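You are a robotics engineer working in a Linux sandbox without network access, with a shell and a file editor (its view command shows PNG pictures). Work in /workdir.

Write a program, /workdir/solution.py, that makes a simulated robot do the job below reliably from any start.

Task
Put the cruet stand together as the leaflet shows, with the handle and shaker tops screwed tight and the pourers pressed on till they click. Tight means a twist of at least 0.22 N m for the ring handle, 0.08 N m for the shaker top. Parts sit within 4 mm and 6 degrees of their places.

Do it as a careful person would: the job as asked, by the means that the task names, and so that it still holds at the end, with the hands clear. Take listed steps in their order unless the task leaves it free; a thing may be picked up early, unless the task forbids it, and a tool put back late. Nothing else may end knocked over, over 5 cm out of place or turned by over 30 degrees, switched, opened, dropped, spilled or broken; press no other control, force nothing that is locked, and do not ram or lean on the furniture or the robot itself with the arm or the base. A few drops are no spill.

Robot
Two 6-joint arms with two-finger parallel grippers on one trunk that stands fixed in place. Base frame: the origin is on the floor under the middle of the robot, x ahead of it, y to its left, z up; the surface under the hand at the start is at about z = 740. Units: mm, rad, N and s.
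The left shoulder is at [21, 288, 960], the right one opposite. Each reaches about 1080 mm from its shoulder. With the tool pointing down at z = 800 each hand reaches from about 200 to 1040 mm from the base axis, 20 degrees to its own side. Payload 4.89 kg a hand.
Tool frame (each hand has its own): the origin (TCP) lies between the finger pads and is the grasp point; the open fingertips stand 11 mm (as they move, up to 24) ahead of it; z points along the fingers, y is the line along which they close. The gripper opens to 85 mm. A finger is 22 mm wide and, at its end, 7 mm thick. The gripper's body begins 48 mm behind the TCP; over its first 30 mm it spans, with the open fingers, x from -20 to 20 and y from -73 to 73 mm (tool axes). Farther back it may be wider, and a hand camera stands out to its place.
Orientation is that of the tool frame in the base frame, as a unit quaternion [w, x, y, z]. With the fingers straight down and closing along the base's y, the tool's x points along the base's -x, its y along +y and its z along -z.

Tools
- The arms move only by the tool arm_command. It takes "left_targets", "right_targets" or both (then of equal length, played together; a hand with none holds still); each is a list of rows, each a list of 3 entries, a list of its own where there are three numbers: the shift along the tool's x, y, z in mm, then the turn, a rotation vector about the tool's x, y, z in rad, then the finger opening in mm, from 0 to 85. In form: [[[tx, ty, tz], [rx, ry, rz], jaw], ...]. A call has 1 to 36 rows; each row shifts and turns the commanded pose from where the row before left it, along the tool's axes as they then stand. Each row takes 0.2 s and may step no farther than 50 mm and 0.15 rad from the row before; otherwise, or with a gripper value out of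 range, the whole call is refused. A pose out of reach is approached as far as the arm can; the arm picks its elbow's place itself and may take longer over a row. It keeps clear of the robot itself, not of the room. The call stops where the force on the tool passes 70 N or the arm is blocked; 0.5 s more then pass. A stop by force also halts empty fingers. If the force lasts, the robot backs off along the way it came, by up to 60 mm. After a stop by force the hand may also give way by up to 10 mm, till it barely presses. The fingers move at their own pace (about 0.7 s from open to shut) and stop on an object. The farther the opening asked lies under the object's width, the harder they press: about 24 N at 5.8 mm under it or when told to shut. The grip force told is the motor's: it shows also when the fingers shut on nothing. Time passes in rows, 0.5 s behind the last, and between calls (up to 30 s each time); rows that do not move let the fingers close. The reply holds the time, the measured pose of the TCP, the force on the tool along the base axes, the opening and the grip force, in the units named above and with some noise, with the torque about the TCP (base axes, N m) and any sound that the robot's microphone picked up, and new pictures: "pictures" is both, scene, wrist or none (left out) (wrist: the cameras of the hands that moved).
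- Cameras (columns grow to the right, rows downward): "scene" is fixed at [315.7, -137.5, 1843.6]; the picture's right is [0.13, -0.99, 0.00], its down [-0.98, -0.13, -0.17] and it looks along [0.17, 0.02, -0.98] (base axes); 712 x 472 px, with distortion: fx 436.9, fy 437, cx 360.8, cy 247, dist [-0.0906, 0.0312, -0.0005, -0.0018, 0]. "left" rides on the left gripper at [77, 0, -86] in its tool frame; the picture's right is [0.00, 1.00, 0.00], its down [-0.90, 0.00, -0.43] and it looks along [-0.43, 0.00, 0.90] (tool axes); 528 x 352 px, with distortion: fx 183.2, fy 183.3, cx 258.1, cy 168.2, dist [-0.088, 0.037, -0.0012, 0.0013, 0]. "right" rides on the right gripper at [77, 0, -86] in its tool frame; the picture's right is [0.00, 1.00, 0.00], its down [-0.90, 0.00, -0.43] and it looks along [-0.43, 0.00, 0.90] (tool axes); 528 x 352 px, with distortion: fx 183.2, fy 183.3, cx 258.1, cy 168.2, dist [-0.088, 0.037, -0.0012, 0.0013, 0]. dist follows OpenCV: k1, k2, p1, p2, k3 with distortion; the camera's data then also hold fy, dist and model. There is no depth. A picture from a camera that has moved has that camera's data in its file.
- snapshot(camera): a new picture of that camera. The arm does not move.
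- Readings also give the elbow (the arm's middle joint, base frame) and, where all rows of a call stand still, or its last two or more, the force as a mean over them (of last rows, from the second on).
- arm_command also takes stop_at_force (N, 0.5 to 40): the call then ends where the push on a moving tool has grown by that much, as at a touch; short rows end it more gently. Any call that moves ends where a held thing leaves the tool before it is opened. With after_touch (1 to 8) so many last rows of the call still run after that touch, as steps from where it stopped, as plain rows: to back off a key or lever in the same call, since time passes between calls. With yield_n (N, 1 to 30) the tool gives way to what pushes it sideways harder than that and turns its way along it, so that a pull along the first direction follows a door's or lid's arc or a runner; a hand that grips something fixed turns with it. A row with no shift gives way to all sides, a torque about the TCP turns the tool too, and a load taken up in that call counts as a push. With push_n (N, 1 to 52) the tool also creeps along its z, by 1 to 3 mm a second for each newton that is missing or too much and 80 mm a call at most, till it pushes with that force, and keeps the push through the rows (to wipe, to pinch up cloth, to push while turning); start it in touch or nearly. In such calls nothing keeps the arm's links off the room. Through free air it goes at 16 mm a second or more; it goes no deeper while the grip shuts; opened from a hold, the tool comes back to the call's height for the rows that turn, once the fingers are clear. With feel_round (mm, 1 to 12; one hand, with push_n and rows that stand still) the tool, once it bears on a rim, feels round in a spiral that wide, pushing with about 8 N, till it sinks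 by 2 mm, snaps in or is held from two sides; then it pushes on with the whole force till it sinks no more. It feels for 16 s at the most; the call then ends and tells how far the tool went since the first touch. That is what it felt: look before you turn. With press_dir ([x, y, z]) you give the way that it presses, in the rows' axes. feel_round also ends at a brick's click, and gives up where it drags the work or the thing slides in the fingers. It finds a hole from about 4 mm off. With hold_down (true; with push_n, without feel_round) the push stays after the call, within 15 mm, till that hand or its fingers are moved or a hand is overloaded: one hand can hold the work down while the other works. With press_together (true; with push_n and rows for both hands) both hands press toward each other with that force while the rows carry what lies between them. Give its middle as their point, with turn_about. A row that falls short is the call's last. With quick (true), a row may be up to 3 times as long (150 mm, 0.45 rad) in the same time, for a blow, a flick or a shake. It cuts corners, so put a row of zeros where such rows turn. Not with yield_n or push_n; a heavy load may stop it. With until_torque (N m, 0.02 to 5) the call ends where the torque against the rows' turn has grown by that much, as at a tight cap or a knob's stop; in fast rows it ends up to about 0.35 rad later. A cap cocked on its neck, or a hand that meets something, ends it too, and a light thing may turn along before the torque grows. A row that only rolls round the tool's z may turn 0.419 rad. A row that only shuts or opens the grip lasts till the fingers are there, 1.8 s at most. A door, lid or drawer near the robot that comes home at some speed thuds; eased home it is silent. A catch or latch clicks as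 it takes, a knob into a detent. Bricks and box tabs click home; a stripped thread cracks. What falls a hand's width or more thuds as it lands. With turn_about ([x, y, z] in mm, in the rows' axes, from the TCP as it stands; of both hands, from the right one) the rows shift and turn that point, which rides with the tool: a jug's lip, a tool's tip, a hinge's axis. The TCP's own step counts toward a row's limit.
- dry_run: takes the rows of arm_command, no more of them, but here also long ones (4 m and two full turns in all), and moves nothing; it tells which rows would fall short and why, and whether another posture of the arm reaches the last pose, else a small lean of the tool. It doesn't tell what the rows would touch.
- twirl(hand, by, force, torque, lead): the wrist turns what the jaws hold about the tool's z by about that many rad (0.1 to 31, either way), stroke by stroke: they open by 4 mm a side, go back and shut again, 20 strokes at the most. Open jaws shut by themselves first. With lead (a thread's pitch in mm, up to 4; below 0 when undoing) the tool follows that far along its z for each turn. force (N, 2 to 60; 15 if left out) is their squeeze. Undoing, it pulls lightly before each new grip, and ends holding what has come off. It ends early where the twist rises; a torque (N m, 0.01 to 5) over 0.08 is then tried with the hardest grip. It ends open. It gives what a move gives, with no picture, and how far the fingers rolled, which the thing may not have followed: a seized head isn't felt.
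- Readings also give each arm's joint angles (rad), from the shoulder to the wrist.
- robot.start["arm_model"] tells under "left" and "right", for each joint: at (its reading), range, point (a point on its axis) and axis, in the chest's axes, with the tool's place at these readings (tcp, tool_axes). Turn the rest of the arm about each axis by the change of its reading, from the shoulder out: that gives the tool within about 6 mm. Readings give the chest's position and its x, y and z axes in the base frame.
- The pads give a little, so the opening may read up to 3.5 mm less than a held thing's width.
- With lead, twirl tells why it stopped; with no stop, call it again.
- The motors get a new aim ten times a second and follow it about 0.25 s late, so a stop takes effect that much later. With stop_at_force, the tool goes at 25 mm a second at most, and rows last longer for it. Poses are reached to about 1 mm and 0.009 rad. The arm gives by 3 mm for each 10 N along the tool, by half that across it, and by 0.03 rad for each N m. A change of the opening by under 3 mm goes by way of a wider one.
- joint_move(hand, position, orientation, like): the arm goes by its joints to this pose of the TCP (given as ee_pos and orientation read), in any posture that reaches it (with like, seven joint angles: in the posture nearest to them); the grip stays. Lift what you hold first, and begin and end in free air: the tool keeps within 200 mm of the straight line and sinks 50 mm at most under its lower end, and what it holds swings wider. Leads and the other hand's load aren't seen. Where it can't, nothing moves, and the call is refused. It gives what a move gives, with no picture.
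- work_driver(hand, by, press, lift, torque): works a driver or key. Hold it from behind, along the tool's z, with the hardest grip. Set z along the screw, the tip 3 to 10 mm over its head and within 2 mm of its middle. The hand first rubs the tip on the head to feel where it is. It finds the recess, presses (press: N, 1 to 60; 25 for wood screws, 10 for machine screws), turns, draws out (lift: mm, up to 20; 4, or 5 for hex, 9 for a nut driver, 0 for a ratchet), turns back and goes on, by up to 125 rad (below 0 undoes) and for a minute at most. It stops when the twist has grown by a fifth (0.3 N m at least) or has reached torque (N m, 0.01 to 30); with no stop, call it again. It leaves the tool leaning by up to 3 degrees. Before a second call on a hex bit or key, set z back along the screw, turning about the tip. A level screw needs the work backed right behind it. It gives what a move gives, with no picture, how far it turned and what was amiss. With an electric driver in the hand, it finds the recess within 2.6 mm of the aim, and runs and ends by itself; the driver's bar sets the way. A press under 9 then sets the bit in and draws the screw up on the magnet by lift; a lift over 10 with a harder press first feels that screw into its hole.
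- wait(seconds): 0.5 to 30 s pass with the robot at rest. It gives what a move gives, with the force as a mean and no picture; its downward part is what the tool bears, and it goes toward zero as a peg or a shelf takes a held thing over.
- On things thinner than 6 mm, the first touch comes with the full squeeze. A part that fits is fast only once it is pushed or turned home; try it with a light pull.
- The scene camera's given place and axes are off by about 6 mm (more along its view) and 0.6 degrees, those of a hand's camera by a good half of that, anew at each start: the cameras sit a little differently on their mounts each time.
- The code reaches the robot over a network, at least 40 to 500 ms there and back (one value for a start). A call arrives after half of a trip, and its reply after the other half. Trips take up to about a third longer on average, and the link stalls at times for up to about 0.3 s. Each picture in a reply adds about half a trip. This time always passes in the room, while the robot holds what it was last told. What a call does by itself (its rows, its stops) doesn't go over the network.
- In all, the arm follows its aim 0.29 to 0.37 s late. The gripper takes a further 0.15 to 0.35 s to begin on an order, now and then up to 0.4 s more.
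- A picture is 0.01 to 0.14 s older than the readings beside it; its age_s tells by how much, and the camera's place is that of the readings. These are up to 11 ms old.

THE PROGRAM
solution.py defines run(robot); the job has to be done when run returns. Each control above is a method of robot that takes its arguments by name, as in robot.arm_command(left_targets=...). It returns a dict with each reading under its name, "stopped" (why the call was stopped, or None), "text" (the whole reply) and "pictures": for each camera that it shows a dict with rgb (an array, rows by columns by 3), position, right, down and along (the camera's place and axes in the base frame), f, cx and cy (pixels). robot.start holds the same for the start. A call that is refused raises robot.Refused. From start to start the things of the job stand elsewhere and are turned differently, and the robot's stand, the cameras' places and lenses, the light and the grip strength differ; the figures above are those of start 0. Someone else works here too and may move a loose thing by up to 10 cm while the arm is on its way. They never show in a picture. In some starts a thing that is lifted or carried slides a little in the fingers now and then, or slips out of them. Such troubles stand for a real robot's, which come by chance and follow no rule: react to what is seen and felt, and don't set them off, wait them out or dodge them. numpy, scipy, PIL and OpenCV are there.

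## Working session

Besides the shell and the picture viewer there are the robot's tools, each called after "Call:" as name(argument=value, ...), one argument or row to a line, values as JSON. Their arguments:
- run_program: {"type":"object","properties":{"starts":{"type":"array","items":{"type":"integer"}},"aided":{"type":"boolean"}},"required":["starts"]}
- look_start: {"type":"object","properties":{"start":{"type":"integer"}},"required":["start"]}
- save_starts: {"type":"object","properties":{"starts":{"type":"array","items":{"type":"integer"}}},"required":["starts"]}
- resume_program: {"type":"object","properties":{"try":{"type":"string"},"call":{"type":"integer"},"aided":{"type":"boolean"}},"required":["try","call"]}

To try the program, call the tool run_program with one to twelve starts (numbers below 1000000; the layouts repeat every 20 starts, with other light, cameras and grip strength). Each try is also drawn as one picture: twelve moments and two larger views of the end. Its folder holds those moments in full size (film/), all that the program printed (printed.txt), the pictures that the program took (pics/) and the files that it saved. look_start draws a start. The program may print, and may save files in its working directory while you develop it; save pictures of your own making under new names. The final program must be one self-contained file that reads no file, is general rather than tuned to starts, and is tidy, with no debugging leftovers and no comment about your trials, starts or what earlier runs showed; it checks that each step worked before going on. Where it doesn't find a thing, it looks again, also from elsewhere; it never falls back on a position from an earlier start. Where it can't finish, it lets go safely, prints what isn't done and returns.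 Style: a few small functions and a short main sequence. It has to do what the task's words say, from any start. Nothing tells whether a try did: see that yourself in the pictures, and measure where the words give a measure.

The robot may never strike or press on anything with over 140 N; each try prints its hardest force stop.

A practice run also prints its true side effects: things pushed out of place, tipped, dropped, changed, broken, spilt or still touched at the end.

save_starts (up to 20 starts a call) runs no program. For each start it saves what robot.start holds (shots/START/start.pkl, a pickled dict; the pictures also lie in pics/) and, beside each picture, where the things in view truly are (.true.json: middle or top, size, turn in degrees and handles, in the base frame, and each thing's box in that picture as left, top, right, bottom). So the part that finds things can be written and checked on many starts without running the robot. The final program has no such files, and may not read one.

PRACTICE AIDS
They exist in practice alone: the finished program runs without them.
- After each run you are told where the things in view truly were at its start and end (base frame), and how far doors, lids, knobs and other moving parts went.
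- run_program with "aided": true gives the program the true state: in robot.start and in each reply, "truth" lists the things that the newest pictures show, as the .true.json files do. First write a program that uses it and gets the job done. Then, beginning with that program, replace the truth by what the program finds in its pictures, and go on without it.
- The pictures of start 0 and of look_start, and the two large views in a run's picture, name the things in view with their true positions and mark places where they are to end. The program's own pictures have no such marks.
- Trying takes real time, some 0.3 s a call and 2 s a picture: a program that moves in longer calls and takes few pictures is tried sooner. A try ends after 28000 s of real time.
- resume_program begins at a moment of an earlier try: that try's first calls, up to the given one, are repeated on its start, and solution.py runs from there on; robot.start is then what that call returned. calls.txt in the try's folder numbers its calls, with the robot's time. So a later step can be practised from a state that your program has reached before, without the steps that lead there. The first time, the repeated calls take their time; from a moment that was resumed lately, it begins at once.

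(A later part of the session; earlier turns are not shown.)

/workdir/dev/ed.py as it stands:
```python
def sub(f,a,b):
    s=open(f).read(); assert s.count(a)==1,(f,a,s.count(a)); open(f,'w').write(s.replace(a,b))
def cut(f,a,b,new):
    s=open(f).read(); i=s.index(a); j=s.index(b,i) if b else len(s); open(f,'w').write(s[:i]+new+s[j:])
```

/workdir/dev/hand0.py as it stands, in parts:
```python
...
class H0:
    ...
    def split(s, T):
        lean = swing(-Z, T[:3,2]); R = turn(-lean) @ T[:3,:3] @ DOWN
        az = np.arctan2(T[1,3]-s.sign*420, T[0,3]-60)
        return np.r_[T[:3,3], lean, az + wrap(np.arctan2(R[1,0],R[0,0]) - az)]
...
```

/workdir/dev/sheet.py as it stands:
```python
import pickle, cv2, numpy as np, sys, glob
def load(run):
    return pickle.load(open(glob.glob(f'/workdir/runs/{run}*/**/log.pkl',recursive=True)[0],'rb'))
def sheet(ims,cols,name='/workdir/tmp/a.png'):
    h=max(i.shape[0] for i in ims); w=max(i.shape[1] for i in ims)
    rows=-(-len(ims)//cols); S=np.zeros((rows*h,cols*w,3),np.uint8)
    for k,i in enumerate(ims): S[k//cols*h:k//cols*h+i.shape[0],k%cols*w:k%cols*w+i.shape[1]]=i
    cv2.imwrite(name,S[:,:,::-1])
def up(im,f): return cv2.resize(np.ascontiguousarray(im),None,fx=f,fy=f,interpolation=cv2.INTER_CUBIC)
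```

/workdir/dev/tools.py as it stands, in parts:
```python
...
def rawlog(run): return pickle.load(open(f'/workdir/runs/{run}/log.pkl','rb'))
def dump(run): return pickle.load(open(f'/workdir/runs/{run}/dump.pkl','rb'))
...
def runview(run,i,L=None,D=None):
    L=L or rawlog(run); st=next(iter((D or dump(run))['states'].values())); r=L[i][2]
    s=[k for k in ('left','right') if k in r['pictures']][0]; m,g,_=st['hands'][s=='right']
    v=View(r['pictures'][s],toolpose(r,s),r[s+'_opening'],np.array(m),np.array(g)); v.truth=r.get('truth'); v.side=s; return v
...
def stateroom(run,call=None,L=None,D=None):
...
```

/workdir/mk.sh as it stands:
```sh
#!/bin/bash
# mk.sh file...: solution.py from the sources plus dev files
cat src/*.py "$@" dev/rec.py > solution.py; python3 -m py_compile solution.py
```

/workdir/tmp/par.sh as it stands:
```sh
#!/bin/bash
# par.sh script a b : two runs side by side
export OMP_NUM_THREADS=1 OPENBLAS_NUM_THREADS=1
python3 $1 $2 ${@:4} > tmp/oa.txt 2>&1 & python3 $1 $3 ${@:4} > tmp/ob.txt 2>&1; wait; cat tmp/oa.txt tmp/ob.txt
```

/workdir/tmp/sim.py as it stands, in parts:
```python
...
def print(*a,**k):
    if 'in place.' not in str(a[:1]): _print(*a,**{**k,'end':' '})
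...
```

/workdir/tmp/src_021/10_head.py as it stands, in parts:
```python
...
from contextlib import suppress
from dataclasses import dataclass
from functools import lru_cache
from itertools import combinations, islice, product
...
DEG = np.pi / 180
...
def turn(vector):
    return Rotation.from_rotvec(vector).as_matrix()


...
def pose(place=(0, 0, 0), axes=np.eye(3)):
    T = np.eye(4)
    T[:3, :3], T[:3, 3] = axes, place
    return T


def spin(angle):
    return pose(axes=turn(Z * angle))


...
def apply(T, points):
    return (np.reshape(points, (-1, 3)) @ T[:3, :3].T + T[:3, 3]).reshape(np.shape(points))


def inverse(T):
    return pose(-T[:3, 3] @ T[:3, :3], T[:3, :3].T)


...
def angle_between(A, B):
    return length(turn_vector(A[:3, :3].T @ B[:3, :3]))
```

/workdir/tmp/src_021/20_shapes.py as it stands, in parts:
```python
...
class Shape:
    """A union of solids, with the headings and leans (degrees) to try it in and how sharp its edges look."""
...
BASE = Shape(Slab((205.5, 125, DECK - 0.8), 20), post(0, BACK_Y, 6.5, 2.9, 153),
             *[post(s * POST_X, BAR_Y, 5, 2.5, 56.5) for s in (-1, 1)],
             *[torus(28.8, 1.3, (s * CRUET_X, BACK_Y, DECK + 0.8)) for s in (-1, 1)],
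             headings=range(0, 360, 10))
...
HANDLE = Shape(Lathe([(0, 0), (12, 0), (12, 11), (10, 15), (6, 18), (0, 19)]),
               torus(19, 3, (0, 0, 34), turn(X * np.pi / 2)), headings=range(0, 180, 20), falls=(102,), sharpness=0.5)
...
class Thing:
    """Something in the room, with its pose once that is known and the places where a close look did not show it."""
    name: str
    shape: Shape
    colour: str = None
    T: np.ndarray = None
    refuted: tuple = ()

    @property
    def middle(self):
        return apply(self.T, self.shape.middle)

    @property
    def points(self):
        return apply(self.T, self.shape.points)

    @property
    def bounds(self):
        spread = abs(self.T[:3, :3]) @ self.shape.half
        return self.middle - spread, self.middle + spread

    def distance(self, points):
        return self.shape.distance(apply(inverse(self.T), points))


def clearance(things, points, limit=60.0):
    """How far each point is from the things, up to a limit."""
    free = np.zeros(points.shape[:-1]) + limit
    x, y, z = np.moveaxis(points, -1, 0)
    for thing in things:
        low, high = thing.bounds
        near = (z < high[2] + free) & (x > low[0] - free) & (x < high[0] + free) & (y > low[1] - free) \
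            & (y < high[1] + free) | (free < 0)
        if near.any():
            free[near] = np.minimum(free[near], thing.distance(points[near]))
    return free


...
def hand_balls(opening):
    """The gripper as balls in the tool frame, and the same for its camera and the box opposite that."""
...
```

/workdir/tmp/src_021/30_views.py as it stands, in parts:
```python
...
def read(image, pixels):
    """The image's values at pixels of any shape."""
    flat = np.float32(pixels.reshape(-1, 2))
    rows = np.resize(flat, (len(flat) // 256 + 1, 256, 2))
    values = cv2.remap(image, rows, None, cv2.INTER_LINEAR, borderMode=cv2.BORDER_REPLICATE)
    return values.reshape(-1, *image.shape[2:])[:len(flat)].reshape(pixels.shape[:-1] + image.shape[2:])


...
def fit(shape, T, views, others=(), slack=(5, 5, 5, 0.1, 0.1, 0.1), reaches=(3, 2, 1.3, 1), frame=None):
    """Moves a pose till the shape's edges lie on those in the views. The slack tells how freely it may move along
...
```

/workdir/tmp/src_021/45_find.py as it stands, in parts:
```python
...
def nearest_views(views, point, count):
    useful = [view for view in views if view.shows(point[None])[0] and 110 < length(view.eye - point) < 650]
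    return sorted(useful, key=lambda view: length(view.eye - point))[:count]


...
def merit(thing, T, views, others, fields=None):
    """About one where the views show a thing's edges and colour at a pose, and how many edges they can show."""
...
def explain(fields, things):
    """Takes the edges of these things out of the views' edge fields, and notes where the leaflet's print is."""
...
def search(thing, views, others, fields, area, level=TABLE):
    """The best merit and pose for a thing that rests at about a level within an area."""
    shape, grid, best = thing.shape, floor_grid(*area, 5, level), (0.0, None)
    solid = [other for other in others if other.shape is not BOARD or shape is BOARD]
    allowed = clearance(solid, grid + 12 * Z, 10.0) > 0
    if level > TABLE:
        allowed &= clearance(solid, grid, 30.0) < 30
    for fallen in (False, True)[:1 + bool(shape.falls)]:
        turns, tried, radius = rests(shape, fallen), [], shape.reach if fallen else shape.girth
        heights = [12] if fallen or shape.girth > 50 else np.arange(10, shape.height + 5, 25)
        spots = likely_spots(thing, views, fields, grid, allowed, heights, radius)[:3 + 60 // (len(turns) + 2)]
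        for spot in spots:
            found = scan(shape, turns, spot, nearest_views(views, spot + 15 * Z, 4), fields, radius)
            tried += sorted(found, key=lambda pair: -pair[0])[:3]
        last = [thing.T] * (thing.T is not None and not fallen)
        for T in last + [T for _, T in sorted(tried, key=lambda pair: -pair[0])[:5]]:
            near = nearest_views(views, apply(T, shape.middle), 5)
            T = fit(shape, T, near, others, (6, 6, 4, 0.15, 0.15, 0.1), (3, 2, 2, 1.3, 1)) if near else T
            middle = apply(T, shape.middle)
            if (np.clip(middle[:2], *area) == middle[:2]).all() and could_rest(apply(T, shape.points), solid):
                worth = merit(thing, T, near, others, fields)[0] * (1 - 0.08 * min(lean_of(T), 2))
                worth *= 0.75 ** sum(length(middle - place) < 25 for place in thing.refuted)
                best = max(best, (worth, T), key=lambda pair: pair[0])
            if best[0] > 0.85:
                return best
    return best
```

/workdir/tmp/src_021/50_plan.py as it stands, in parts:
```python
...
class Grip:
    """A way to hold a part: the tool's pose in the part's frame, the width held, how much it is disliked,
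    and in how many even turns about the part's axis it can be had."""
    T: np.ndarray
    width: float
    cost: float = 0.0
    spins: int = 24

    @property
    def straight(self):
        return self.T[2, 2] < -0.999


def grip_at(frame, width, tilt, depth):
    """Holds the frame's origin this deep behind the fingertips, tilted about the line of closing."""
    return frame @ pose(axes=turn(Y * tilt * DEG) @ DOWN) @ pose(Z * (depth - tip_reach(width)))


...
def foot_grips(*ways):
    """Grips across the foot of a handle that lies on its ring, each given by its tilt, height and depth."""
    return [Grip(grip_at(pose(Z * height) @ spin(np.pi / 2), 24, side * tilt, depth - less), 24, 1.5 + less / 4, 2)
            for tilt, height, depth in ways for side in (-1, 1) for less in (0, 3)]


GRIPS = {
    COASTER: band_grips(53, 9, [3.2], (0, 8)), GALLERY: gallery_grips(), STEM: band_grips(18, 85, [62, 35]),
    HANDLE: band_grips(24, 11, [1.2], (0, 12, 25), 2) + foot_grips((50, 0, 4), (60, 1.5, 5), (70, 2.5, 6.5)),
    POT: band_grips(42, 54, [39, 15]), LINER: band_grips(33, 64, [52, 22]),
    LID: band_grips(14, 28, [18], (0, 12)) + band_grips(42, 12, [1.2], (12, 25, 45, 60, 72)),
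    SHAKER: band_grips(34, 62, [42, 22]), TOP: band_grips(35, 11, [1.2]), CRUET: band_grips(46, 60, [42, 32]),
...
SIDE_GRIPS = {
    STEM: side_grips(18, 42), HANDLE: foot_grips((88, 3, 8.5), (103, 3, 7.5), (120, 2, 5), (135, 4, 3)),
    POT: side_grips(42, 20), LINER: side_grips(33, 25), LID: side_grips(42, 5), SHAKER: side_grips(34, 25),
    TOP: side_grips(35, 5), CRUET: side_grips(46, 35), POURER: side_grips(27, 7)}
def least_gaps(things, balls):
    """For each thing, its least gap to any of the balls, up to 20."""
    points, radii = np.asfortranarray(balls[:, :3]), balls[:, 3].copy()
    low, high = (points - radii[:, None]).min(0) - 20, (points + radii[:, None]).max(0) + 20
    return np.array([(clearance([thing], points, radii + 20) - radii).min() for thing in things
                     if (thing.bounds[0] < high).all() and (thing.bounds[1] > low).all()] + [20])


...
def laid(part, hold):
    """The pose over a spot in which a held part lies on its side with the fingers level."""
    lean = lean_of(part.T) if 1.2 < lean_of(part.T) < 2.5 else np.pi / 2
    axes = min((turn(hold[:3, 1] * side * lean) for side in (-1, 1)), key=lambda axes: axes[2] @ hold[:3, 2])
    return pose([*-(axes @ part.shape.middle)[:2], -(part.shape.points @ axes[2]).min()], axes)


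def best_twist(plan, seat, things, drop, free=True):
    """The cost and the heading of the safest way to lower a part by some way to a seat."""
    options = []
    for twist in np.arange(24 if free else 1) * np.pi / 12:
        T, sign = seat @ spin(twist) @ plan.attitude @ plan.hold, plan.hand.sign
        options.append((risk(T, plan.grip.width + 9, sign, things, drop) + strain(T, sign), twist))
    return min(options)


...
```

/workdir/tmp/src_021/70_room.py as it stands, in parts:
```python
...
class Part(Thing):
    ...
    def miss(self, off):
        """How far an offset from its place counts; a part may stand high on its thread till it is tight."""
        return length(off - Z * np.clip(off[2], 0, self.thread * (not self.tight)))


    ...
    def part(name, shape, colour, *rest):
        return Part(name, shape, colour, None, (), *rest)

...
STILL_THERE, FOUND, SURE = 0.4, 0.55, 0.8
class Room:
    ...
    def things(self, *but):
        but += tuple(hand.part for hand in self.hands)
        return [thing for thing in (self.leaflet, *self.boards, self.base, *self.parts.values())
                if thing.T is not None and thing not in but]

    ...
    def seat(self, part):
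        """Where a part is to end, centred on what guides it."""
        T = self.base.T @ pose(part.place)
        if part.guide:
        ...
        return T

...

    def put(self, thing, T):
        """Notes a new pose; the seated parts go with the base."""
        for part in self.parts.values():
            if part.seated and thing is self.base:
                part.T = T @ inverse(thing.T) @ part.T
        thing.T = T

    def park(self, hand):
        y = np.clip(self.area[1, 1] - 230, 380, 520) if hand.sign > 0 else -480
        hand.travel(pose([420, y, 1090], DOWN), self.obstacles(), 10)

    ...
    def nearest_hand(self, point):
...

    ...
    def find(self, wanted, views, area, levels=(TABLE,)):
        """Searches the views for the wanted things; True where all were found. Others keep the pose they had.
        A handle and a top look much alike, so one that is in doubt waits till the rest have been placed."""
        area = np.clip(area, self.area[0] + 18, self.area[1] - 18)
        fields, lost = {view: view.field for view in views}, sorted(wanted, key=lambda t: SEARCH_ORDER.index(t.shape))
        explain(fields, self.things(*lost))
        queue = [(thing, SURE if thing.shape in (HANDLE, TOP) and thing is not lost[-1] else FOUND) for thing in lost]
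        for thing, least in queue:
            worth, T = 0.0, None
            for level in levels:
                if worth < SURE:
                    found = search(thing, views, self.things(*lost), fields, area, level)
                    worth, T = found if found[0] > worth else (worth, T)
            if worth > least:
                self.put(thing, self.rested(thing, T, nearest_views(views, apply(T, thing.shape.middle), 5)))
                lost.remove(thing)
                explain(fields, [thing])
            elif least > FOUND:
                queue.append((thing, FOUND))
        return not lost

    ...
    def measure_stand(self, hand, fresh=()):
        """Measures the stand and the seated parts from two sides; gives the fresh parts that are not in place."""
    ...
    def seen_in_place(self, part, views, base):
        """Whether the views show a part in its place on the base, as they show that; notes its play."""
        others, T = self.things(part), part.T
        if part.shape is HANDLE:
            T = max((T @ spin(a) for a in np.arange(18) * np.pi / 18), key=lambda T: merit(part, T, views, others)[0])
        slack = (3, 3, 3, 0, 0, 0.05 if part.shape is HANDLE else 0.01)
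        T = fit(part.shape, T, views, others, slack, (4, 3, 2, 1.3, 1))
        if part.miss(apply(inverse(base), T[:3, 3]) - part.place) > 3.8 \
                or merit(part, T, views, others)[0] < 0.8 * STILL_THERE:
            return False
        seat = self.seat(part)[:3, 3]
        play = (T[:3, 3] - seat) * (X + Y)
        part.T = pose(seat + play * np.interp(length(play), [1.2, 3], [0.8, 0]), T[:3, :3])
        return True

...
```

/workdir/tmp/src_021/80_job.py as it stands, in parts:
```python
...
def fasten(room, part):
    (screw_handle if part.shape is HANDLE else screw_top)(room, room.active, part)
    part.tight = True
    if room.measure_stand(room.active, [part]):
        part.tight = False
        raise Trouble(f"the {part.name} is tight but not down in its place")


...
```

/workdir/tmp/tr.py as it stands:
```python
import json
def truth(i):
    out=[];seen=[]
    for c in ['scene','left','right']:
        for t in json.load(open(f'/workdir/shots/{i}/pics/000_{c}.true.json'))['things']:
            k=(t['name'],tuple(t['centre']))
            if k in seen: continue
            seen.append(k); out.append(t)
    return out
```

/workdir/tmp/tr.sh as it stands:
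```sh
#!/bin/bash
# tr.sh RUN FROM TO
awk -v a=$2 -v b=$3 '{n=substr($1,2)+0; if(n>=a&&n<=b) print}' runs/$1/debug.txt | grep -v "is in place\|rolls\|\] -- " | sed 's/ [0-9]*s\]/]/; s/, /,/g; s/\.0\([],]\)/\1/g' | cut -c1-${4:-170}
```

```bash
cd /workdir && cat > tmp/p4.py <<'EOF'
exec(open('/workdir/dev/tools.py').read())
import re,collections
def trial(room,part,views,seen):
    others,T=room.things(part),room.seat(part)
    if part.shape is HANDLE: T = max((T @ spin(a) for a in np.arange(18) * np.pi / 18), key=lambda T: merit(part, T, views, others)[0])
    T = fit(part.shape, T, views, others, (3, 3, 3, 0, 0, 0.05 if part.shape is HANDLE else 0.01), (4, 3, 2, 1.3, 1))
    return merit(part,T,views,others)[0], part.miss(apply(inverse(seen), T[:3, 3]) - part.place)
R=collections.defaultdict(lambda:([],[]))
for run in sys.argv[1].split(','):
    L=rawlog(run); D=dump(run); txt=open(f'runs/{run}/debug.txt').read()
    for m in re.finditer(r'\[(\d+) \d+s\]   stand (.*?) off .*?\] (amiss)?',txt):
        n,name=int(m[1]),m[2]; ks=[k for k in D['states'] if k>=n]
        if not ks or min(ks)!=n or m[3]: continue
        room=stateroom(run,n,L,D); part=room.parts[name]
        views=[runview(run,k,L,D) for k in range(n-3,n+1) if L[k][2]['pictures']][-2:]
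        seen = fit(BASE, room.base.T, views, room.things(room.base), (2, 2, 3, 0, 0, 0.01), (1.3, 1))
        R[name][0].append('%.2f/%.1f'%trial(room,part,views,seen))
        nxt=[p for p in room.parts.values() if not p.seated]
        if nxt: R[nxt[0].name][1].append('%.2f/%.1f'%trial(room,nxt[0],views,seen))
for k,(a,b) in R.items(): print(k,'IN',*a,' ABSENT',*b)
EOF
tmp/par.sh tmp/p4.py 021_start4,021_start18,018_start2,020_start8 021_start7,019_start0,020_start4,020_start9,019_start3
```

```text
left coaster IN 1.50/1.6 1.54/1.1 1.52/0.7 1.53/0.7  ABSENT
right coaster IN 1.52/2.4 1.53/1.4 1.53/0.9 1.57/1.2  ABSENT 0.03/3.7 0.04/3.3 0.04/4.6 0.04/4.4
gallery IN 0.81/1.2 0.93/1.2 0.94/1.6 0.89/1.7  ABSENT 0.37/10.9 0.40/11.7 0.37/5.8 0.39/9.9
stem IN 0.80/0.7 0.94/1.7 0.99/1.1 0.93/0.8  ABSENT 0.09/6.3 0.02/0.9 0.05/0.5 0.03/3.4
ring handle IN 0.78/1.8 0.90/2.1 0.54/2.2 0.46/1.9 0.42/1.5 0.44/1.1  ABSENT 0.22/1.9 0.10/2.4 0.14/1.8 0.05/1.5
pot IN 1.23/1.1 1.24/1.0  ABSENT 0.07/4.6 0.07/5.7 0.19/10.0 0.19/9.3 0.19/9.0 0.20/10.5
liner IN 1.19/2.0 1.10/0.6  ABSENT 0.07/4.6 0.06/3.6
lid IN 1.03/2.0 0.98/2.4 1.06/1.7  ABSENT 0.45/7.1 0.22/6.7
salt shaker IN 0.89/0.6 1.00/0.5  ABSENT 0.25/3.3 0.17/3.9
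pepper shaker IN 0.89/1.7 0.78/2.6  ABSENT 0.04/6.0 0.03/3.5
salt top IN 0.86/0.6 0.88/1.4  ABSENT 0.88/5.2 0.74/2.6
pepper top IN 1.02/0.6 1.12/0.6  ABSENT 0.91/4.5 0.95/3.8
green cruet IN 0.91/1.6 1.04/2.7  ABSENT 0.08/6.3 0.07/7.4
red cruet IN 1.14/1.0 1.12/2.1  ABSENT 0.19/3.6 0.18/9.3 0.12/5.3
green pourer IN 0.76/2.1 0.86/1.3  ABSENT 0.17/9.8 0.20/6.7
red pourer IN  ABSENT 0.20/2.4 0.38/5.5
left coaster IN 1.47/1.5 1.50/1.4 1.49/2.0 1.48/0.3 1.56/1.2  ABSENT
right coaster IN 1.48/1.8 1.55/2.0 1.52/2.4 1.47/0.8 1.56/1.7  ABSENT 0.04/3.9 0.04/4.5 0.03/2.2 0.03/3.4 0.03/4.6
gallery IN 0.85/1.5 0.93/1.4 0.90/1.6 0.94/1.6 0.93/1.3  ABSENT 0.28/6.9 0.35/7.5 0.34/7.9 0.39/10.9 0.45/16.7
stem IN 0.78/0.5 1.01/1.4 0.90/1.3 1.09/1.1 1.24/0.9  ABSENT 0.13/7.1 0.01/1.0 0.04/0.8 0.05/1.4 0.05/1.4
ring handle IN 0.78/1.0 0.83/2.1  ABSENT 0.03/2.4 0.05/1.9 0.15/0.9 0.09/2.0 0.11/0.9
pot IN 1.18/1.1 1.28/0.9 1.21/2.6 1.21/0.7  ABSENT 0.09/5.7 0.16/8.2
liner IN 1.20/3.5 1.22/0.7 1.25/2.0 1.10/2.9  ABSENT 0.06/5.0 0.06/3.3 0.07/5.3 0.08/1.6
lid IN 1.09/1.0 1.09/1.3 0.96/1.5 0.89/2.2  ABSENT 0.34/4.6 0.40/3.3 0.41/7.1 0.46/5.9
salt shaker IN 0.86/1.1 0.95/1.1 0.63/3.7 0.85/1.6  ABSENT 0.28/8.8 0.23/1.6 0.23/4.1 -0.02/2.0
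pepper shaker IN 0.76/1.0 0.70/3.6 0.88/0.9 0.22/1.9  ABSENT 0.07/5.6 0.14/4.8 0.05/6.4 0.02/2.2
salt top IN 1.17/0.8 1.19/0.4  ABSENT 0.93/4.1 0.56/5.5 0.85/6.0 0.67/5.7
pepper top IN 1.06/0.9 0.95/1.4  ABSENT 0.75/4.6 0.93/3.3
green cruet IN 0.97/0.9 0.96/0.7 0.89/2.5  ABSENT 0.08/2.1 0.08/1.8
red cruet IN 1.06/0.6 0.95/2.0 0.91/1.8  ABSENT 0.14/2.2 0.14/2.3 0.14/2.9
green pourer IN 0.90/1.1 0.94/1.4  ABSENT 0.14/7.8 0.21/7.4 0.22/2.5
red pourer IN  ABSENT 0.24/2.6 0.27/3.8
```

```bash
cd /workdir && cat > tmp/ed1.py <<'EOF'
exec(open('dev/ed.py').read())
f='src/20_shapes.py'
sub(f,'''    refuted: tuple = ()

''','''    refuted: tuple = ()

    def load(self, T):
        """The things that go along with it, as they would stand if it had a given pose."""
        return []

''')
f='src/45_find.py'
sub(f,'''            near = nearest_views(views, apply(T, shape.middle), 5)
            T = fit(shape, T, near, others, (6, 6, 4, 0.15, 0.15, 0.1), (3, 2, 2, 1.3, 1)) if near else T
''','''            near, around = nearest_views(views, apply(T, shape.middle), 5), others + thing.load(T)
            T = fit(shape, T, near, around, (6, 6, 4, 0.15, 0.15, 0.1), (3, 2, 2, 1.3, 1)) if near else T
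''')
sub(f,"merit(thing, T, near, others, fields)[0] * (1","merit(thing, T, near, around, fields)[0] * (1")
EOF
cat > tmp/p5.py <<'EOF'
exec(open('/workdir/dev/tools.py').read())
for run,n in (('021_start7',None),('021_start4',None),('021_start18',174)):
    L=rawlog(run); D=dump(run)
    if n: room=stateroom(run,248,L,D); ks=range(175,181)
    else: n=max(D['states']); room=stateroom(run,n,L,D); ks=range(n-3,n+1)
    views=[runview(run,k,L,D) for k in ks if L[k][2]['pictures']]
    b=room.base; T0=b.T.copy(); seated=[p for p in room.parts.values() if p.seated]
    print(run,len(views),len(seated),'with',merit(b,T0,views,room.things(b)),'without',merit(b,T0,views,room.things(b,*seated)))
    fields={v:v.field for v in views}; explain(fields,room.things(b,*seated)); b.T=None; t0=time.time()
    w,T=search(b,views,room.things(b,*seated),fields,T0[:2,3]+np.array([[-260],[260]])); print(w,T if T is None else ((T-T0)[:3,3],angle_between(T,T0)/DEG),time.time()-t0)
EOF
python3 tmp/p5.py
```

```text
021_start7 2 15 with (np.float64(0.9046037793159485), 477) without (np.float64(0.349196289121796), 1291)
0.2085130472172409 (array([-0.86, 33.28,  6.16]), np.float64(179.33642756653063)) 4.289544343948364
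021_start4 2 15 with (np.float64(0.8688551783561707), 474) without (np.float64(0.3289283727727301), 1291)
0.2182188736157187 (array([ 3.57, 30.6 ,  1.34]), np.float64(179.19930478972856)) 4.980859279632568
021_start18 3 5 with (np.float64(0.9611325263977051), 991) without (np.float64(0.690198540687561), 1975)
0.22211869872801795 (array([  -4.85, -102.4 ,    2.76]), np.float64(2.9003857267004953)) 7.716669082641602
```

```bash
cd /workdir && cat > tmp/ed1.py <<'EOF'
exec(open('dev/ed.py').read())
sub('src/10_head.py','from dataclasses import dataclass\n','from copy import copy\nfrom dataclasses import dataclass\n')
f='src/20_shapes.py'
sub(f,'''def clearance(things, points''','''def laden(thing, load):
    """A thing and what stands on it, as one."""
    solids = list(thing.shape.solids)
    for other in load:
        for solid in map(copy, other.shape.solids):
            solid.T = inverse(thing.T) @ other.T @ solid.T
            solids.append(solid)
    return Thing(thing.name, Shape(*solids, headings=thing.shape.headings), thing.colour, thing.T) if load else thing


def clearance(things, points''')
f='src/70_room.py'
cut(f,'    def put(self, thing, T):','    def park(','''    def load(self, *things):
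        """The seated parts, where the base is among the things."""
        return [part for part in self.parts.values() if part.seated and self.base in things]

    def put(self, thing, T):
        for part in self.load(thing):
            part.T = T @ inverse(thing.T) @ part.T
        thing.T = T

''')
sub(f,'explain(fields, self.things(*lost))','explain(fields, self.things(*lost, *self.load(*lost)))')
sub(f,'''            worth, T = 0.0, None
            for level in levels:
                if worth < SURE:
                    found = search(thing, views, self.things(*lost), fields, area, level)
''','''            worth, T, others = 0.0, None, self.things(*lost, *self.load(*lost))
            for level in levels:
                if worth < SURE:
                    found = search(laden(thing, self.load(thing)), views, others, fields, area, level)
''')
sub(f,'explain(fields, [thing])','explain(fields, [thing, *self.load(thing)])')
sub(f,'or merit(part, T, views, others)[0] < 0.8 * STILL_THERE:','or merit(part, T, views, others)[0] < FOUND:')
EOF
python3 tmp/ed1.py; cat > tmp/p5.py <<'EOF'
exec(open('/workdir/dev/tools.py').read())
_s=search
def search(*a): r=_s(*a); print('  search',r[0]); return r
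for run,n in (('021_start7',None),('021_start4',None),('021_start18',174)):
    L=rawlog(run); D=dump(run)
    if n: room=stateroom(run,248,L,D); ks=range(175,181)
    else: n=max(D['states']); room=stateroom(run,n,L,D); ks=range(n-3,n+1)
    views=[runview(run,k,L,D) for k in ks if L[k][2]['pictures']]
    b=room.base; T0=b.T.copy(); room.put(b,pose((-50,60,0))@T0@spin(.3)); t0=time.time()
    r=room.find([b],views,T0[:2,3]+np.array([[-260],[260]])); T=b.T; print(run,len(views),r,(T-T0)[:3,3],angle_between(T,T0)/DEG,time.time()-t0)
EOF
python3 tmp/p5.py
```

```text
  search 0.6630240548010833
021_start7 2 True [-0.21 -0.15  0.  ] 0.24696541280146347 15.172984838485718
  search 0.6403936420294956
021_start4 2 True [ 0.08 -0.15  0.  ] 0.373783939409081 25.05068826675415
  search 0.7751953119668197
021_start18 3 True [ 0.38 -0.06  0.  ] 0.04781353876873328 18.43390393257141
```

```bash
cd /workdir && grep -n "width + 9" src/*.py; cat > tmp/ed1.py <<'EOF'
exec(open('dev/ed.py').read())
f='src/50_plan.py'
sub(f,'''    and in how many even turns about the part's axis it can be had."""''','''    in how many even turns about the part's axis it can be had, and how much wider the fingers open to let go."""''')
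sub(f,'''    spins: int = 24

''','''    spins: int = 24
    spare: float = 9.0

    @property
    def release(self):
        return self.width + self.spare

''')
sub(f,'''    return [Grip(grip_at(pose(Z * height) @ spin(np.pi / 2), 24, side * tilt, depth - less), 24, 1.5 + less / 4, 2)
            for''','''    across = spin(np.pi / 2)
    return [Grip(grip_at(pose(Z * height) @ across, 24, side * tilt, depth - less), 24, 1.5 + less / 4, 2, 32)
            for''')
sub(f,'plan.grip.width + 9','plan.grip.release')
f='src/80_job.py'
s=open(f).read().replace('plan.grip.width + 9','plan.grip.release'); open(f,'w').write(s)
sub(f,'''    (screw_handle if part.shape is HANDLE else screw_top)(room, room.active, part)
    part.tight = True
    if room.measure_stand(room.active, [part]):''','''    hand = room.nearest_hand(part.middle)
    if room.measured_by is not hand:
        room.measure_stand(hand)
    (screw_handle if part.shape is HANDLE else screw_top)(room, hand, part)
    part.tight = True
    if room.measure_stand(hand, [part]):''')
EOF
python3 tmp/ed1.py; cat > tmp/p6.py <<'EOF'
exec(open('/workdir/dev/tools.py').read())
names={v:k for k,v in globals().items() if isinstance(v,Shape)}
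def gap(shape,Tp,hold,opening):
    t=Thing('x',shape,T=Tp); b=np.vstack(hand_balls(round(opening))); T=Tp@hold
    B=np.vstack([np.c_[apply(T,b[:,:3])+Z*z,b[:,3]] for z in np.arange(0,120,2)])
    return least_gaps([t],B).min()
for sh,gs in GRIPS.items():
    g=[gap(sh,np.eye(4),x.T,x.release) for x in gs]
    print(names[sh],'min %.1f'%min(g),[(round(np.degrees(np.arccos(-x.T[2,2]))),round(x.T[2,3]),round(v,1)) for x,v in zip(gs,g) if v<2.5])
for sh,gs in SIDE_GRIPS.items():
    p=Thing('x',sh,T=pose(axes=turn(X*(102 if sh is HANDLE else 90)*DEG)))
    g=[gap(sh,laid(p,x.T),x.T,x.release) for x in gs+GRIPS[sh]]
    print('laid',names[sh],'min %.1f'%min(g),[(round(np.degrees(np.arccos(-x.T[2,2]))),round(x.T[2,3]),round(v,1)) for x,v in zip(gs+GRIPS[sh],g) if v<2.5])
EOF
python3 tmp/p6.py
```

```text
src/50_plan.py:148:        options.append((risk(T, plan.grip.width + 9, sign, things, drop) + strain(T, sign), twist))
src/80_job.py:81:    hand.set_jaw(plan.grip.width + 9)
src/80_job.py:126:        first, last = free_rolls(room, hand, part, plan.hold, plan.grip.width + 9)
COASTER min 4.5 []
GALLERY min 4.2 []
STEM min 4.4 []
HANDLE min 4.4 []
POT min 4.4 []
LINER min 4.4 []
LID min 2.8 []
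SHAKER min 4.2 []
TOP min 4.4 []
CRUET min -0.1 [(12, 55, np.float64(0.5)), (0, 54, np.float64(-0.1)), (12, 55, np.float64(0.5))]
POURER min 4.4 []
laid STEM min 4.4 []
laid HANDLE min 4.4 []
laid POT min 4.4 []
laid LINER min 4.4 []
laid LID min 2.7 []
laid SHAKER min 4.2 []
laid TOP min 4.4 []
laid CRUET min -0.2 [(12, 55, np.float64(0.5)), (0, 54, np.float64(-0.2)), (12, 55, np.float64(0.5))]
laid POURER min 4.4 []
```

```bash
cd /workdir && tmp/par.sh tmp/sim.py 020_start18 020_start8 && ./mk.sh dev/dbg.py && rm -rf tmp/src_022 && cp -r src tmp/src_022
```

```text
== 020_start18  ring handle(104) l t70; Standing the salt top on a free spot.  salt top(12) l t12; | 468 calls 128 pics 865 s; cpu 102
== 020_start8 Standing the pepper top on a free spot.  pepper top(13) r t0; | 449 calls 118 pics 801 s; cpu 81
```

Call:
run_program(
  starts=[18,10,5,12,15,17],
  aided=true,
)

```text
start 18: the program ran to its end; ended at 1982 s after 619 calls; force stops 0; side effects: none; picture: runs/022_start18/film.png
truly, at the start (base frame, mm): marble cruet base middle [754.0, 150.0, 816.0], turned -91.0 degrees; ring gallery middle [709.0, 589.0, 752.0], turned 148.0 degrees; wooden stem middle [865.0, 390.0, 791.0], turned -80.0 degrees; cork coaster middle [601.0, 87.0, 744.0], turned 78.0 degrees; green oil cruet middle [904.0, -171.0, 800.0], turned -176.0 degrees; cork coaster middle [880.0, 190.0, 744.0], turned 158.0 degrees; red vinegar cruet middle [866.0, -95.0, 800.0], turned -90.0 degrees; white salt shaker middle [862.0, 86.0, 775.0], turned 155.0 degrees; black pepper shaker middle [761.0, -63.0, 784.0], turned -170.0 degrees; yellow mustard pot middle [871.0, -259.0, 767.0], turned -143.0 degrees; blue pot liner middle [628.0, 199.0, 772.0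], turned -121.0 degrees; yellow pot lid middle [797.0, -258.0, 754.0], turned 168.0 degrees; ring handle middle [589.0, 286.0, 748.0], turned -39.0 degrees; green pourer middle [460.0, 76.0, 760.0], turned 147.0 degrees; red pourer middle [568.0, -299.0, 760.0], turned 132.0 degrees; shaker top middle [764.0, -127.0, 756.0], turned -65.0 degrees
truly, at the end (base frame, mm): marble cruet base middle [754.0, 150.0, 816.0], turned -92.0 degrees; ring gallery middle [752.0, 150.0, 793.0], turned -92.0 degrees; wooden stem middle [778.0, 149.0, 840.0], turned -97.0 degrees; cork coaster middle [779.0, 202.0, 764.0], turned 46.0 degrees; green oil cruet middle [781.0, 201.0, 820.0], turned 122.0 degrees; cork coaster middle [777.0, 97.0, 764.0], turned 127.0 degrees; red vinegar cruet middle [778.0, 98.0, 820.0], turned -62.0 degrees; white salt shaker middle [731.0, 217.0, 795.0], turned -166.0 degrees; black pepper shaker middle [726.0, 85.0, 795.0], turned -147.0 degrees; yellow mustard pot middle [725.0, 151.0, 787.0], turned -128.0 degrees; blue pot liner middle [725.0, 151.0, 797.0], turned -122.0 degrees; yellow pot lid middle [726.0, 151.0, 835.0], turned 167.0 degrees; ring handle middle [779.0, 149.0, 911.0], turned 31.0 degrees; green pourer middle [781.0, 201.0, 881.0], turned 101.0 degrees; red pourer middle [778.0, 98.0, 881.0], turned -125.0 degrees; shaker top middle [726.0, 85.0, 830.0], turned -80.0 degrees
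[355] Standing the salt top on a free spot.
[619] real 1854 s, cpu 323 s, 620 calls

start 10: the program ran to its end; ended at 1386 s after 470 calls; force stops 0; side effects: none; picture: runs/022_start10/film.png
truly, at the start (base frame, mm): marble cruet base middle [736.0, 150.0, 816.0], turned -90.0 degrees; ring gallery middle [784.0, 448.0, 754.0], turned -21.0 degrees; wooden stem middle [865.0, 340.0, 791.0], turned -87.0 degrees; cork coaster middle [853.0, 282.0, 749.0], turned 61.0 degrees; green oil cruet middle [555.0, -46.0, 791.0], turned -97.0 degrees; cork coaster middle [610.0, 393.0, 751.0], turned 115.0 degrees; red vinegar cruet middle [885.0, -11.0, 800.0], turned -166.0 degrees; white salt shaker middle [541.0, -176.0, 775.0], turned -65.0 degrees; black pepper shaker middle [755.0, -72.0, 784.0], turned -178.0 degrees; yellow mustard pot middle [929.0, -126.0, 771.0], turned 177.0 degrees; blue pot liner middle [642.0, -311.0, 772.0], turned -146.0 degrees; yellow pot lid middle [864.0, 77.0, 754.0], turned 36.0 degrees; ring handle middle [851.0, 170.0, 768.0], turned 118.0 degrees; green pourer middle [572.0, 181.0, 760.0], turned -150.0 degrees; red pourer middle [635.0, 212.0, 760.0], turned 179.0 degrees; shaker top middle [626.0, -247.0, 747.0], turned 77.0 degrees
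truly, at the end (base frame, mm): marble cruet base middle [736.0, 150.0, 816.0], turned -90.0 degrees; ring gallery middle [734.0, 151.0, 793.0], turned -90.0 degrees; wooden stem middle [761.0, 150.0, 840.0], turned -87.0 degrees; cork coaster middle [760.0, 98.0, 764.0], turned 93.0 degrees; green oil cruet middle [555.0, -46.0, 791.0], turned -97.0 degrees; cork coaster middle [761.0, 202.0, 764.0], turned 70.0 degrees; red vinegar cruet middle [885.0, -11.0, 800.0], turned -166.0 degrees; white salt shaker middle [541.0, -176.0, 775.0], turned -65.0 degrees; black pepper shaker middle [755.0, -72.0, 784.0], turned -178.0 degrees; yellow mustard pot middle [460.0, 114.0, 767.0], turned 25.0 degrees; blue pot liner middle [642.0, -311.0, 772.0], turned -146.0 degrees; yellow pot lid middle [864.0, 77.0, 754.0], turned 36.0 degrees; ring handle middle [761.0, 150.0, 911.0], turned -66.0 degrees; green pourer middle [572.0, 181.0, 760.0], turned -150.0 degrees; red pourer middle [635.0, 212.0, 760.0], turned 179.0 degrees; shaker top middle [626.0, -247.0, 747.0], turned 77.0 degrees
[41] Standing the left coaster on a free spot.
[87] Standing the right coaster on a free spot.
[254] Standing the pot on a free spot.
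[286] Trouble: the left hand was stopped: stopped in row 8 (left hand): the held thing left the tool; the commanded pose is now the measured one.
[299] Standing the pot on a free spot.
[313] Trouble: the left hand was stopped: stopped in row 8 (left hand): the held thing left the tool; the commanded pose is now the measured one.
[326] Standing the pot on a free spot.
[334] Standing the pot on a free spot.
[362] Laying the pot on a free spot.
[376] The pot has slid in the fingers.
[380] Standing the pot on a free spot.
[389] Standing the pot on a free spot.
[417] Laying the pot on a free spot.
[433] Standing the pot on a free spot.
[441] Standing the pot on a free spot.
[466] Giving up: the pot could not be put in place. Not done: pot, liner, lid, salt shaker, pepper shaker, salt top, pepper top, green cruet, red cruet, green pourer, red pourer
[470] real 1226 s, cpu 201 s, 471 calls

start 5: the program ran to its end; ended at 1927 s after 706 calls; force stops 0; side effects: none; picture: runs/022_start5/film.png
truly, at the start (base frame, mm): marble cruet base middle [572.0, 107.0, 816.0], turned 14.0 degrees; ring gallery middle [591.0, 467.0, 754.0], turned -167.0 degrees; wooden stem middle [766.0, 270.0, 791.0], turned -90.0 degrees; cork coaster middle [601.0, 323.0, 753.0], turned 167.0 degrees; green oil cruet middle [723.0, -302.0, 791.0], turned 81.0 degrees; cork coaster middle [424.0, 326.0, 744.0], turned 22.0 degrees; red vinegar cruet middle [604.0, -335.0, 791.0], turned -25.0 degrees; white salt shaker middle [767.0, -3.0, 784.0], turned 162.0 degrees; black pepper shaker middle [449.0, -204.0, 775.0], turned -86.0 degrees; yellow mustard pot middle [951.0, -248.0, 767.0], turned -169.0 degrees; blue pot liner middle [650.0, -18.0, 781.0],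 turned 35.0 degrees; yellow pot lid middle [774.0, 171.0, 754.0], turned -126.0 degrees; ring handle middle [677.0, 356.0, 777.0], turned -148.0 degrees; green pourer middle [804.0, -154.0, 769.0], turned -91.0 degrees; red pourer middle [709.0, -46.0, 769.0], turned 167.0 degrees; shaker top middle [401.0, -284.0, 747.0], turned 83.0 degrees
truly, at the end (base frame, mm): marble cruet base middle [572.0, 107.0, 816.0], turned 14.0 degrees; ring gallery middle [572.0, 106.0, 793.0], turned 14.0 degrees; wooden stem middle [566.0, 131.0, 840.0], turned -76.0 degrees; cork coaster middle [515.0, 119.0, 764.0], turned -133.0 degrees; green oil cruet middle [515.0, 118.0, 820.0], turned 155.0 degrees; cork coaster middle [616.0, 143.0, 764.0], turned 7.0 degrees; red vinegar cruet middle [615.0, 144.0, 820.0], turned 140.0 degrees; white salt shaker middle [514.0, 67.0, 795.0], turned 153.0 degrees; black pepper shaker middle [642.0, 99.0, 795.0], turned 4.0 degrees; yellow mustard pot middle [579.0, 79.0, 787.0], turned -105.0 degrees; blue pot liner middle [579.0, 79.0, 797.0], turned 75.0 degrees; yellow pot lid middle [579.0, 78.0, 835.0], turned 161.0 degrees; ring handle middle [565.0, 131.0, 911.0], turned 143.0 degrees; green pourer middle [515.0, 118.0, 881.0], turned -61.0 degrees; red pourer middle [615.0, 144.0, 881.0], turned -178.0 degrees; shaker top middle [514.0, 67.0, 830.0], turned 62.0 degrees
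[79] The right coaster has slid in the fingers.
[153] The ring handle has slid in the fingers.
[321] The salt shaker is not seen in its place; looking for it.
[706] real 2006 s, cpu 351 s, 707 calls

start 12: the program ran to its end; ended at 1817 s after 626 calls; force stops 0; side effects: none; picture: runs/022_start12/film.png
truly, at the start (base frame, mm): marble cruet base middle [636.0, 50.0, 816.0], turned -90.0 degrees; ring gallery middle [651.0, 478.0, 752.0], turned 145.0 degrees; wooden stem middle [781.0, 253.0, 791.0], turned -90.0 degrees; cork coaster middle [651.0, 291.0, 753.0], turned 83.0 degrees; green oil cruet middle [802.0, 86.0, 791.0], turned -9.0 degrees; cork coaster middle [555.0, 290.0, 753.0], turned 87.0 degrees; red vinegar cruet middle [642.0, -94.0, 800.0], turned 90.0 degrees; white salt shaker middle [780.0, -27.0, 775.0], turned -36.0 degrees; black pepper shaker middle [561.0, -133.0, 784.0], turned 176.0 degrees; yellow mustard pot middle [893.0, -221.0, 767.0], turned -145.0 degrees; blue pot liner middle [460.0, -89.0, 772.0], turned 31.0 degrees; yellow pot lid middle [464.0, -10.0, 754.0], turned -177.0 degrees; ring handle middle [483.0, 53.0, 768.0], turned -20.0 degrees; green pourer middle [693.0, -199.0, 769.0], turned 82.0 degrees; red pourer middle [741.0, -214.0, 769.0], turned -62.0 degrees; shaker top middle [406.0, -293.0, 747.0], turned -126.0 degrees
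truly, at the end (base frame, mm): marble cruet base middle [685.0, 91.0, 816.0], turned -90.0 degrees; ring gallery middle [683.0, 90.0, 793.0], turned -90.0 degrees; wooden stem middle [709.0, 91.0, 840.0], turned -105.0 degrees; cork coaster middle [709.0, 144.0, 764.0], turned 38.0 degrees; green oil cruet middle [709.0, 142.0, 820.0], turned -10.0 degrees; cork coaster middle [709.0, 39.0, 764.0], turned 27.0 degrees; red vinegar cruet middle [708.0, 39.0, 820.0], turned 106.0 degrees; white salt shaker middle [658.0, 156.0, 795.0], turned -45.0 degrees; black pepper shaker middle [658.0, 24.0, 795.0], turned -136.0 degrees; yellow mustard pot middle [655.0, 89.0, 787.0], turned -144.0 degrees; blue pot liner middle [654.0, 90.0, 797.0], turned 17.0 degrees; yellow pot lid middle [655.0, 91.0, 835.0], turned -178.0 degrees; ring handle middle [709.0, 91.0, 911.0], turned 108.0 degrees; green pourer middle [709.0, 142.0, 881.0], turned 172.0 degrees; red pourer middle [708.0, 39.0, 881.0], turned -18.0 degrees; shaker top middle [658.0, 156.0, 830.0], turned -173.0 degrees
[626] real 1789 s, cpu 320 s, 627 calls

start 15: the program ran to its end; ended at 1659 s after 476 calls; force stops 0; side effects: none; picture: runs/022_start15/film.png
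truly, at the start (base frame, mm): marble cruet base middle [447.0, 101.0, 816.0], turned -99.0 degrees; ring gallery middle [553.0, 425.0, 754.0], turned 36.0 degrees; wooden stem middle [706.0, 286.0, 791.0], turned -85.0 degrees; cork coaster middle [616.0, 250.0, 753.0], turned -156.0 degrees; green oil cruet middle [664.0, -207.0, 800.0], turned 73.0 degrees; cork coaster middle [447.0, 272.0, 750.0], turned 94.0 degrees; red vinegar cruet middle [400.0, -111.0, 791.0], turned -162.0 degrees; white salt shaker middle [832.0, -227.0, 775.0], turned 86.0 degrees; black pepper shaker middle [609.0, 131.0, 775.0], turned 75.0 degrees; yellow mustard pot middle [730.0, 49.0, 767.0], turned 46.0 degrees; blue pot liner middle [663.0, 37.0, 772.0], turned 80.0 degrees; yellow pot lid middle [600.0, 12.0, 754.0], turned 179.0 degrees; ring handle middle [684.0, 140.0, 768.0], turned 14.0 degrees; green pourer middle [653.0, -324.0, 760.0], turned -60.0 degrees; red pourer middle [572.0, 73.0, 760.0], turned 84.0 degrees; shaker top middle [733.0, -137.0, 756.0], turned 79.0 degrees
truly, at the end (base frame, mm): marble cruet base middle [448.0, 101.0, 816.0], turned -99.0 degrees; ring gallery middle [446.0, 101.0, 793.0], turned -98.0 degrees; wooden stem middle [472.0, 97.0, 840.0], turned -108.0 degrees; cork coaster middle [479.0, 148.0, 764.0], turned 151.0 degrees; green oil cruet middle [664.0, -207.0, 800.0], turned 73.0 degrees; cork coaster middle [464.0, 46.0, 764.0], turned 100.0 degrees; red vinegar cruet middle [400.0, -111.0, 791.0], turned -162.0 degrees; white salt shaker middle [432.0, 170.0, 795.0], turned 152.0 degrees; black pepper shaker middle [609.0, 131.0, 775.0], turned 75.0 degrees; yellow mustard pot middle [418.0, 105.0, 787.0], turned 22.0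 degrees; blue pot liner middle [418.0, 105.0, 797.0], turned 72.0 degrees; yellow pot lid middle [418.0, 105.0, 835.0], turned -111.0 degrees; ring handle middle [472.0, 97.0, 911.0], turned 103.0 degrees; green pourer middle [653.0, -324.0, 760.0], turned -60.0 degrees; red pourer middle [572.0, 73.0, 760.0], turned 84.0 degrees; shaker top middle [733.0, -137.0, 756.0], turned 79.0 degrees
[71] Standing the right coaster on a free spot.
[117] Trouble: the left hand was stopped: stopped in row 15 (left hand): the held thing left the tool; the commanded pose is now the measured one.
[335] The salt shaker is not seen in its place; looking for it.
[367] Trouble: the salt shaker is not to be found.
[402] Trouble: the salt shaker is not to be found.
[437] Trouble: the salt shaker is not to be found.
[472] Trouble: the salt shaker is not to be found.
[472] Giving up: the salt shaker is not to be found. Not done: salt shaker, pepper shaker, salt top, pepper top, green cruet, red cruet, green pourer, red pourer
[476] real 1536 s, cpu 372 s, 477 calls

start 17: the program ran to its end; ended at 1443 s after 416 calls; force stops 0; side effects: none; picture: runs/022_start17/film.png
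truly, at the start (base frame, mm): marble cruet base middle [643.0, -2.0, 816.0], turned -101.0 degrees; ring gallery middle [775.0, 317.0, 754.0], turned 175.0 degrees; wooden stem middle [766.0, 170.0, 791.0], turned -90.0 degrees; cork coaster middle [697.0, 165.0, 753.0], turned -123.0 degrees; green oil cruet middle [756.0, -430.0, 791.0], turned 7.0 degrees; cork coaster middle [781.0, 56.0, 744.0], turned 25.0 degrees; red vinegar cruet middle [883.0, -242.0, 763.0], turned 111.0 degrees; white salt shaker middle [594.0, -470.0, 775.0], turned -81.0 degrees; black pepper shaker middle [508.0, -78.0, 775.0], turned -72.0 degrees; yellow mustard pot middle [890.0, -286.0, 767.0], turned 162.0 degrees; blue pot liner middle [789.0, -18.0, 772.0], turned 32.0 degrees; yellow pot lid middle [625.0, -244.0, 763.0], turned -20.0 degrees; ring handle middle [569.0, 261.0, 777.0], turned 92.0 degrees; green pourer middle [408.0, -68.0, 760.0], turned -153.0 degrees; red pourer middle [473.0, -382.0, 760.0], turned -38.0 degrees; shaker top middle [791.0, -78.0, 747.0], turned -77.0 degrees
truly, at the end (base frame, mm): marble cruet base middle [644.0, -2.0, 816.0], turned -101.0 degrees; ring gallery middle [643.0, -2.0, 793.0], turned -101.0 degrees; wooden stem middle [667.0, -7.0, 840.0], turned -102.0 degrees; cork coaster middle [678.0, 45.0, 764.0], turned -179.0 degrees; green oil cruet middle [756.0, -430.0, 791.0], turned 7.0 degrees; cork coaster middle [657.0, -58.0, 764.0], turned -1.0 degrees; red vinegar cruet middle [877.0, -232.0, 763.0], turned -72.0 degrees; white salt shaker middle [594.0, -470.0, 775.0], turned -81.0 degrees; black pepper shaker middle [508.0, -78.0, 775.0], turned -72.0 degrees; yellow mustard pot middle [616.0, 5.0, 787.0], turned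 165.0 degrees; blue pot liner middle [617.0, 5.0, 797.0], turned 6.0 degrees; yellow pot lid middle [625.0, -244.0, 763.0], turned -20.0 degrees; ring handle middle [668.0, -6.0, 911.0], turned -80.0 degrees; green pourer middle [408.0, -68.0, 760.0], turned -153.0 degrees; red pourer middle [473.0, -382.0, 760.0], turned -38.0 degrees; shaker top middle [739.0, -41.0, 747.0], turned -106.0 degrees
[275] The liner is not seen in its place; looking for it.
[307] Trouble: the liner is not to be found.
[342] Trouble: the liner is not to be found.
[377] Trouble: the liner is not to be found.
[412] Trouble: the liner is not to be found.
[412] Giving up: the liner is not to be found. Not done: liner, lid, salt shaker, pepper shaker, salt top, pepper top, green cruet, red cruet, green pourer, red pourer
[416] real 1446 s, cpu 421 s, 417 calls
```

```bash
cd /workdir; tmp/tr.sh 022_start15 305 370 200; echo; tmp/tr.sh 022_start17 250 310 200; echo; tmp/tr.sh 022_start5 295 375 200
```

```text
[309]   confirm base True [447.1,100.4,816.5] lean 0.0 merit [[0.99,327],[1.03,305]] err [-0.9,-0.6,0.5] tilt 0
[309]   stand lid off [-0.4,0.1,-0]  err [-0.1,0.3,-0] tilt 0
[314]   confirm base True [447.7,100.8,816.5] lean 0.0 merit [[1.03,336],[0.97,360]] err [-0.3,-0.2,0.5] tilt 0
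[314] pick salt shaker [832.3,-228,775] lean 0 right tilt 0 w34/50
[318]   confirm salt shaker True [832.1,-227.3,775] lean 0.0 merit [[1.06,141],[0.99,141]] err [0.1,-0.3,0] tilt 0
[322]   picked True opening 34.0
[326]   before err [0.2,-0.4,-0.6] tilt 1 lean 0.1
[329]   lowered [0.3,-0.7,-0.3] F [0.2,0.7,0.8]
[335]   confirm base True [447.8,100.5,816.5] lean 0.0 merit [[1.07,329],[0.97,354]] err [-0.2,-0.5,0.5] tilt 0
[335]   stand salt shaker off [0.3,-1.1,0] amiss err [-0.8,-0.4,-0] tilt 0
[335] The salt shaker is not seen in its place; looking for it.
[342]   find False [('salt shaker',([431,170,795],0))]
[367]   find False [('salt shaker',([431,170,795],0))]
[367] find cpu 23
[367] Trouble: the salt shaker is not to be found.

[254]   confirm base True [643.8,-2.1,816.5] lean 0.0 merit [[0.79,306],[0.91,272]] err [-0.2,-0.1,0.5] tilt 0
[254]   stand pot off [-0.8,1.1,0]  err [-0.2,-0.8,-0] tilt 0
[254] pick liner [789.5,-17.4,772] lean 0 right tilt 12 w33/49
[258]   confirm liner True [789.4,-17.3,772] lean 0.0 merit [[1.24,117],[1.27,114]] err [0.4,0.7,0] tilt 0
[261]   picked True opening 32.9
[265]   before err [0.8,0.3,0.1] tilt 1 lean 0.2
[269]   lowered [0.9,0,-0.1] F [0.1,-0.1,1]
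[275]   confirm base True [643.7,-1.7,816.5] lean 0.0 merit [[0.79,311],[0.95,276]] err [-0.3,0.3,0.5] tilt 0
[275]   stand liner off [-0.8,1.1,0] amiss err [-1.3,-0.4,-0] tilt 0
[275] The liner is not seen in its place; looking for it.
[281]   confirm salt top False [791.3,-78.1,747.3] lean 0.0 merit [[-0,54]] 
[281]   find False [('liner',([616,5,797],0)),('salt top',([740,-41,747],0))]
[281] find cpu 21
[307]   find False [('liner',([616,5,797],0))]
[307] find cpu 28
[307] Trouble: the liner is not to be found.

[298]   confirm base True [571.4,107.1,816.5] lean 0.0 merit [[0.92,355],[0.81,331]] err [0.4,0.1,0.5] tilt 0
[298]   stand lid off [-0.2,-0.3,-0]  err [0.6,-0.2,-0] tilt 0
[298] pick salt shaker [767.2,-2.6,784] lean 0 left tilt 0 w34/50
[302]   confirm salt shaker True [766.9,-2.6,784] lean 0.0 merit [[1.03,141],[1.09,142]] err [-0.1,0.4,0] tilt 0
[307]   picked True opening 33.9
[312]   before err [0.2,0.1,0.4] tilt 0 lean 0.2
[315]   lowered [-0.2,-0.8,0.1] F [0,0.4,0.7]
[321]   confirm base True [571.2,107,816.5] lean 0.0 merit [[0.84,332],[0.94,350]] err [0.2,0,0.5] tilt 0
[321]   stand salt shaker off [0.3,0.1,-0] amiss err [-0.1,0.6,-0] tilt 0
[321] The salt shaker is not seen in its place; looking for it.
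[327]   find False [('salt shaker',([514,66,795],0))]
[352]   find True [('salt shaker',([514,65,794],0))]
[352] find cpu 26
[356]   confirm base True [571.5,106.5,816.5] lean 0.0 merit [[1.03,357],[1.01,371]] err [0.5,-0.5,0.5] tilt 0
[356] pick pepper shaker [449.2,-204.2,775] lean 0 right tilt 0 w34/50
[361]   confirm pepper shaker True [449.8,-204.4,775] lean 0.0 merit [[1.14,141],[1,142]] err [0.8,-0.4,0] tilt 0
[364]   picked True opening 33.2
[368]   before err [0.4,0.5,-0.7] tilt 0 lean 0.1
[371]   lowered [-0.9,1,-0.1] F [0.7,-0.5,0.5]
```

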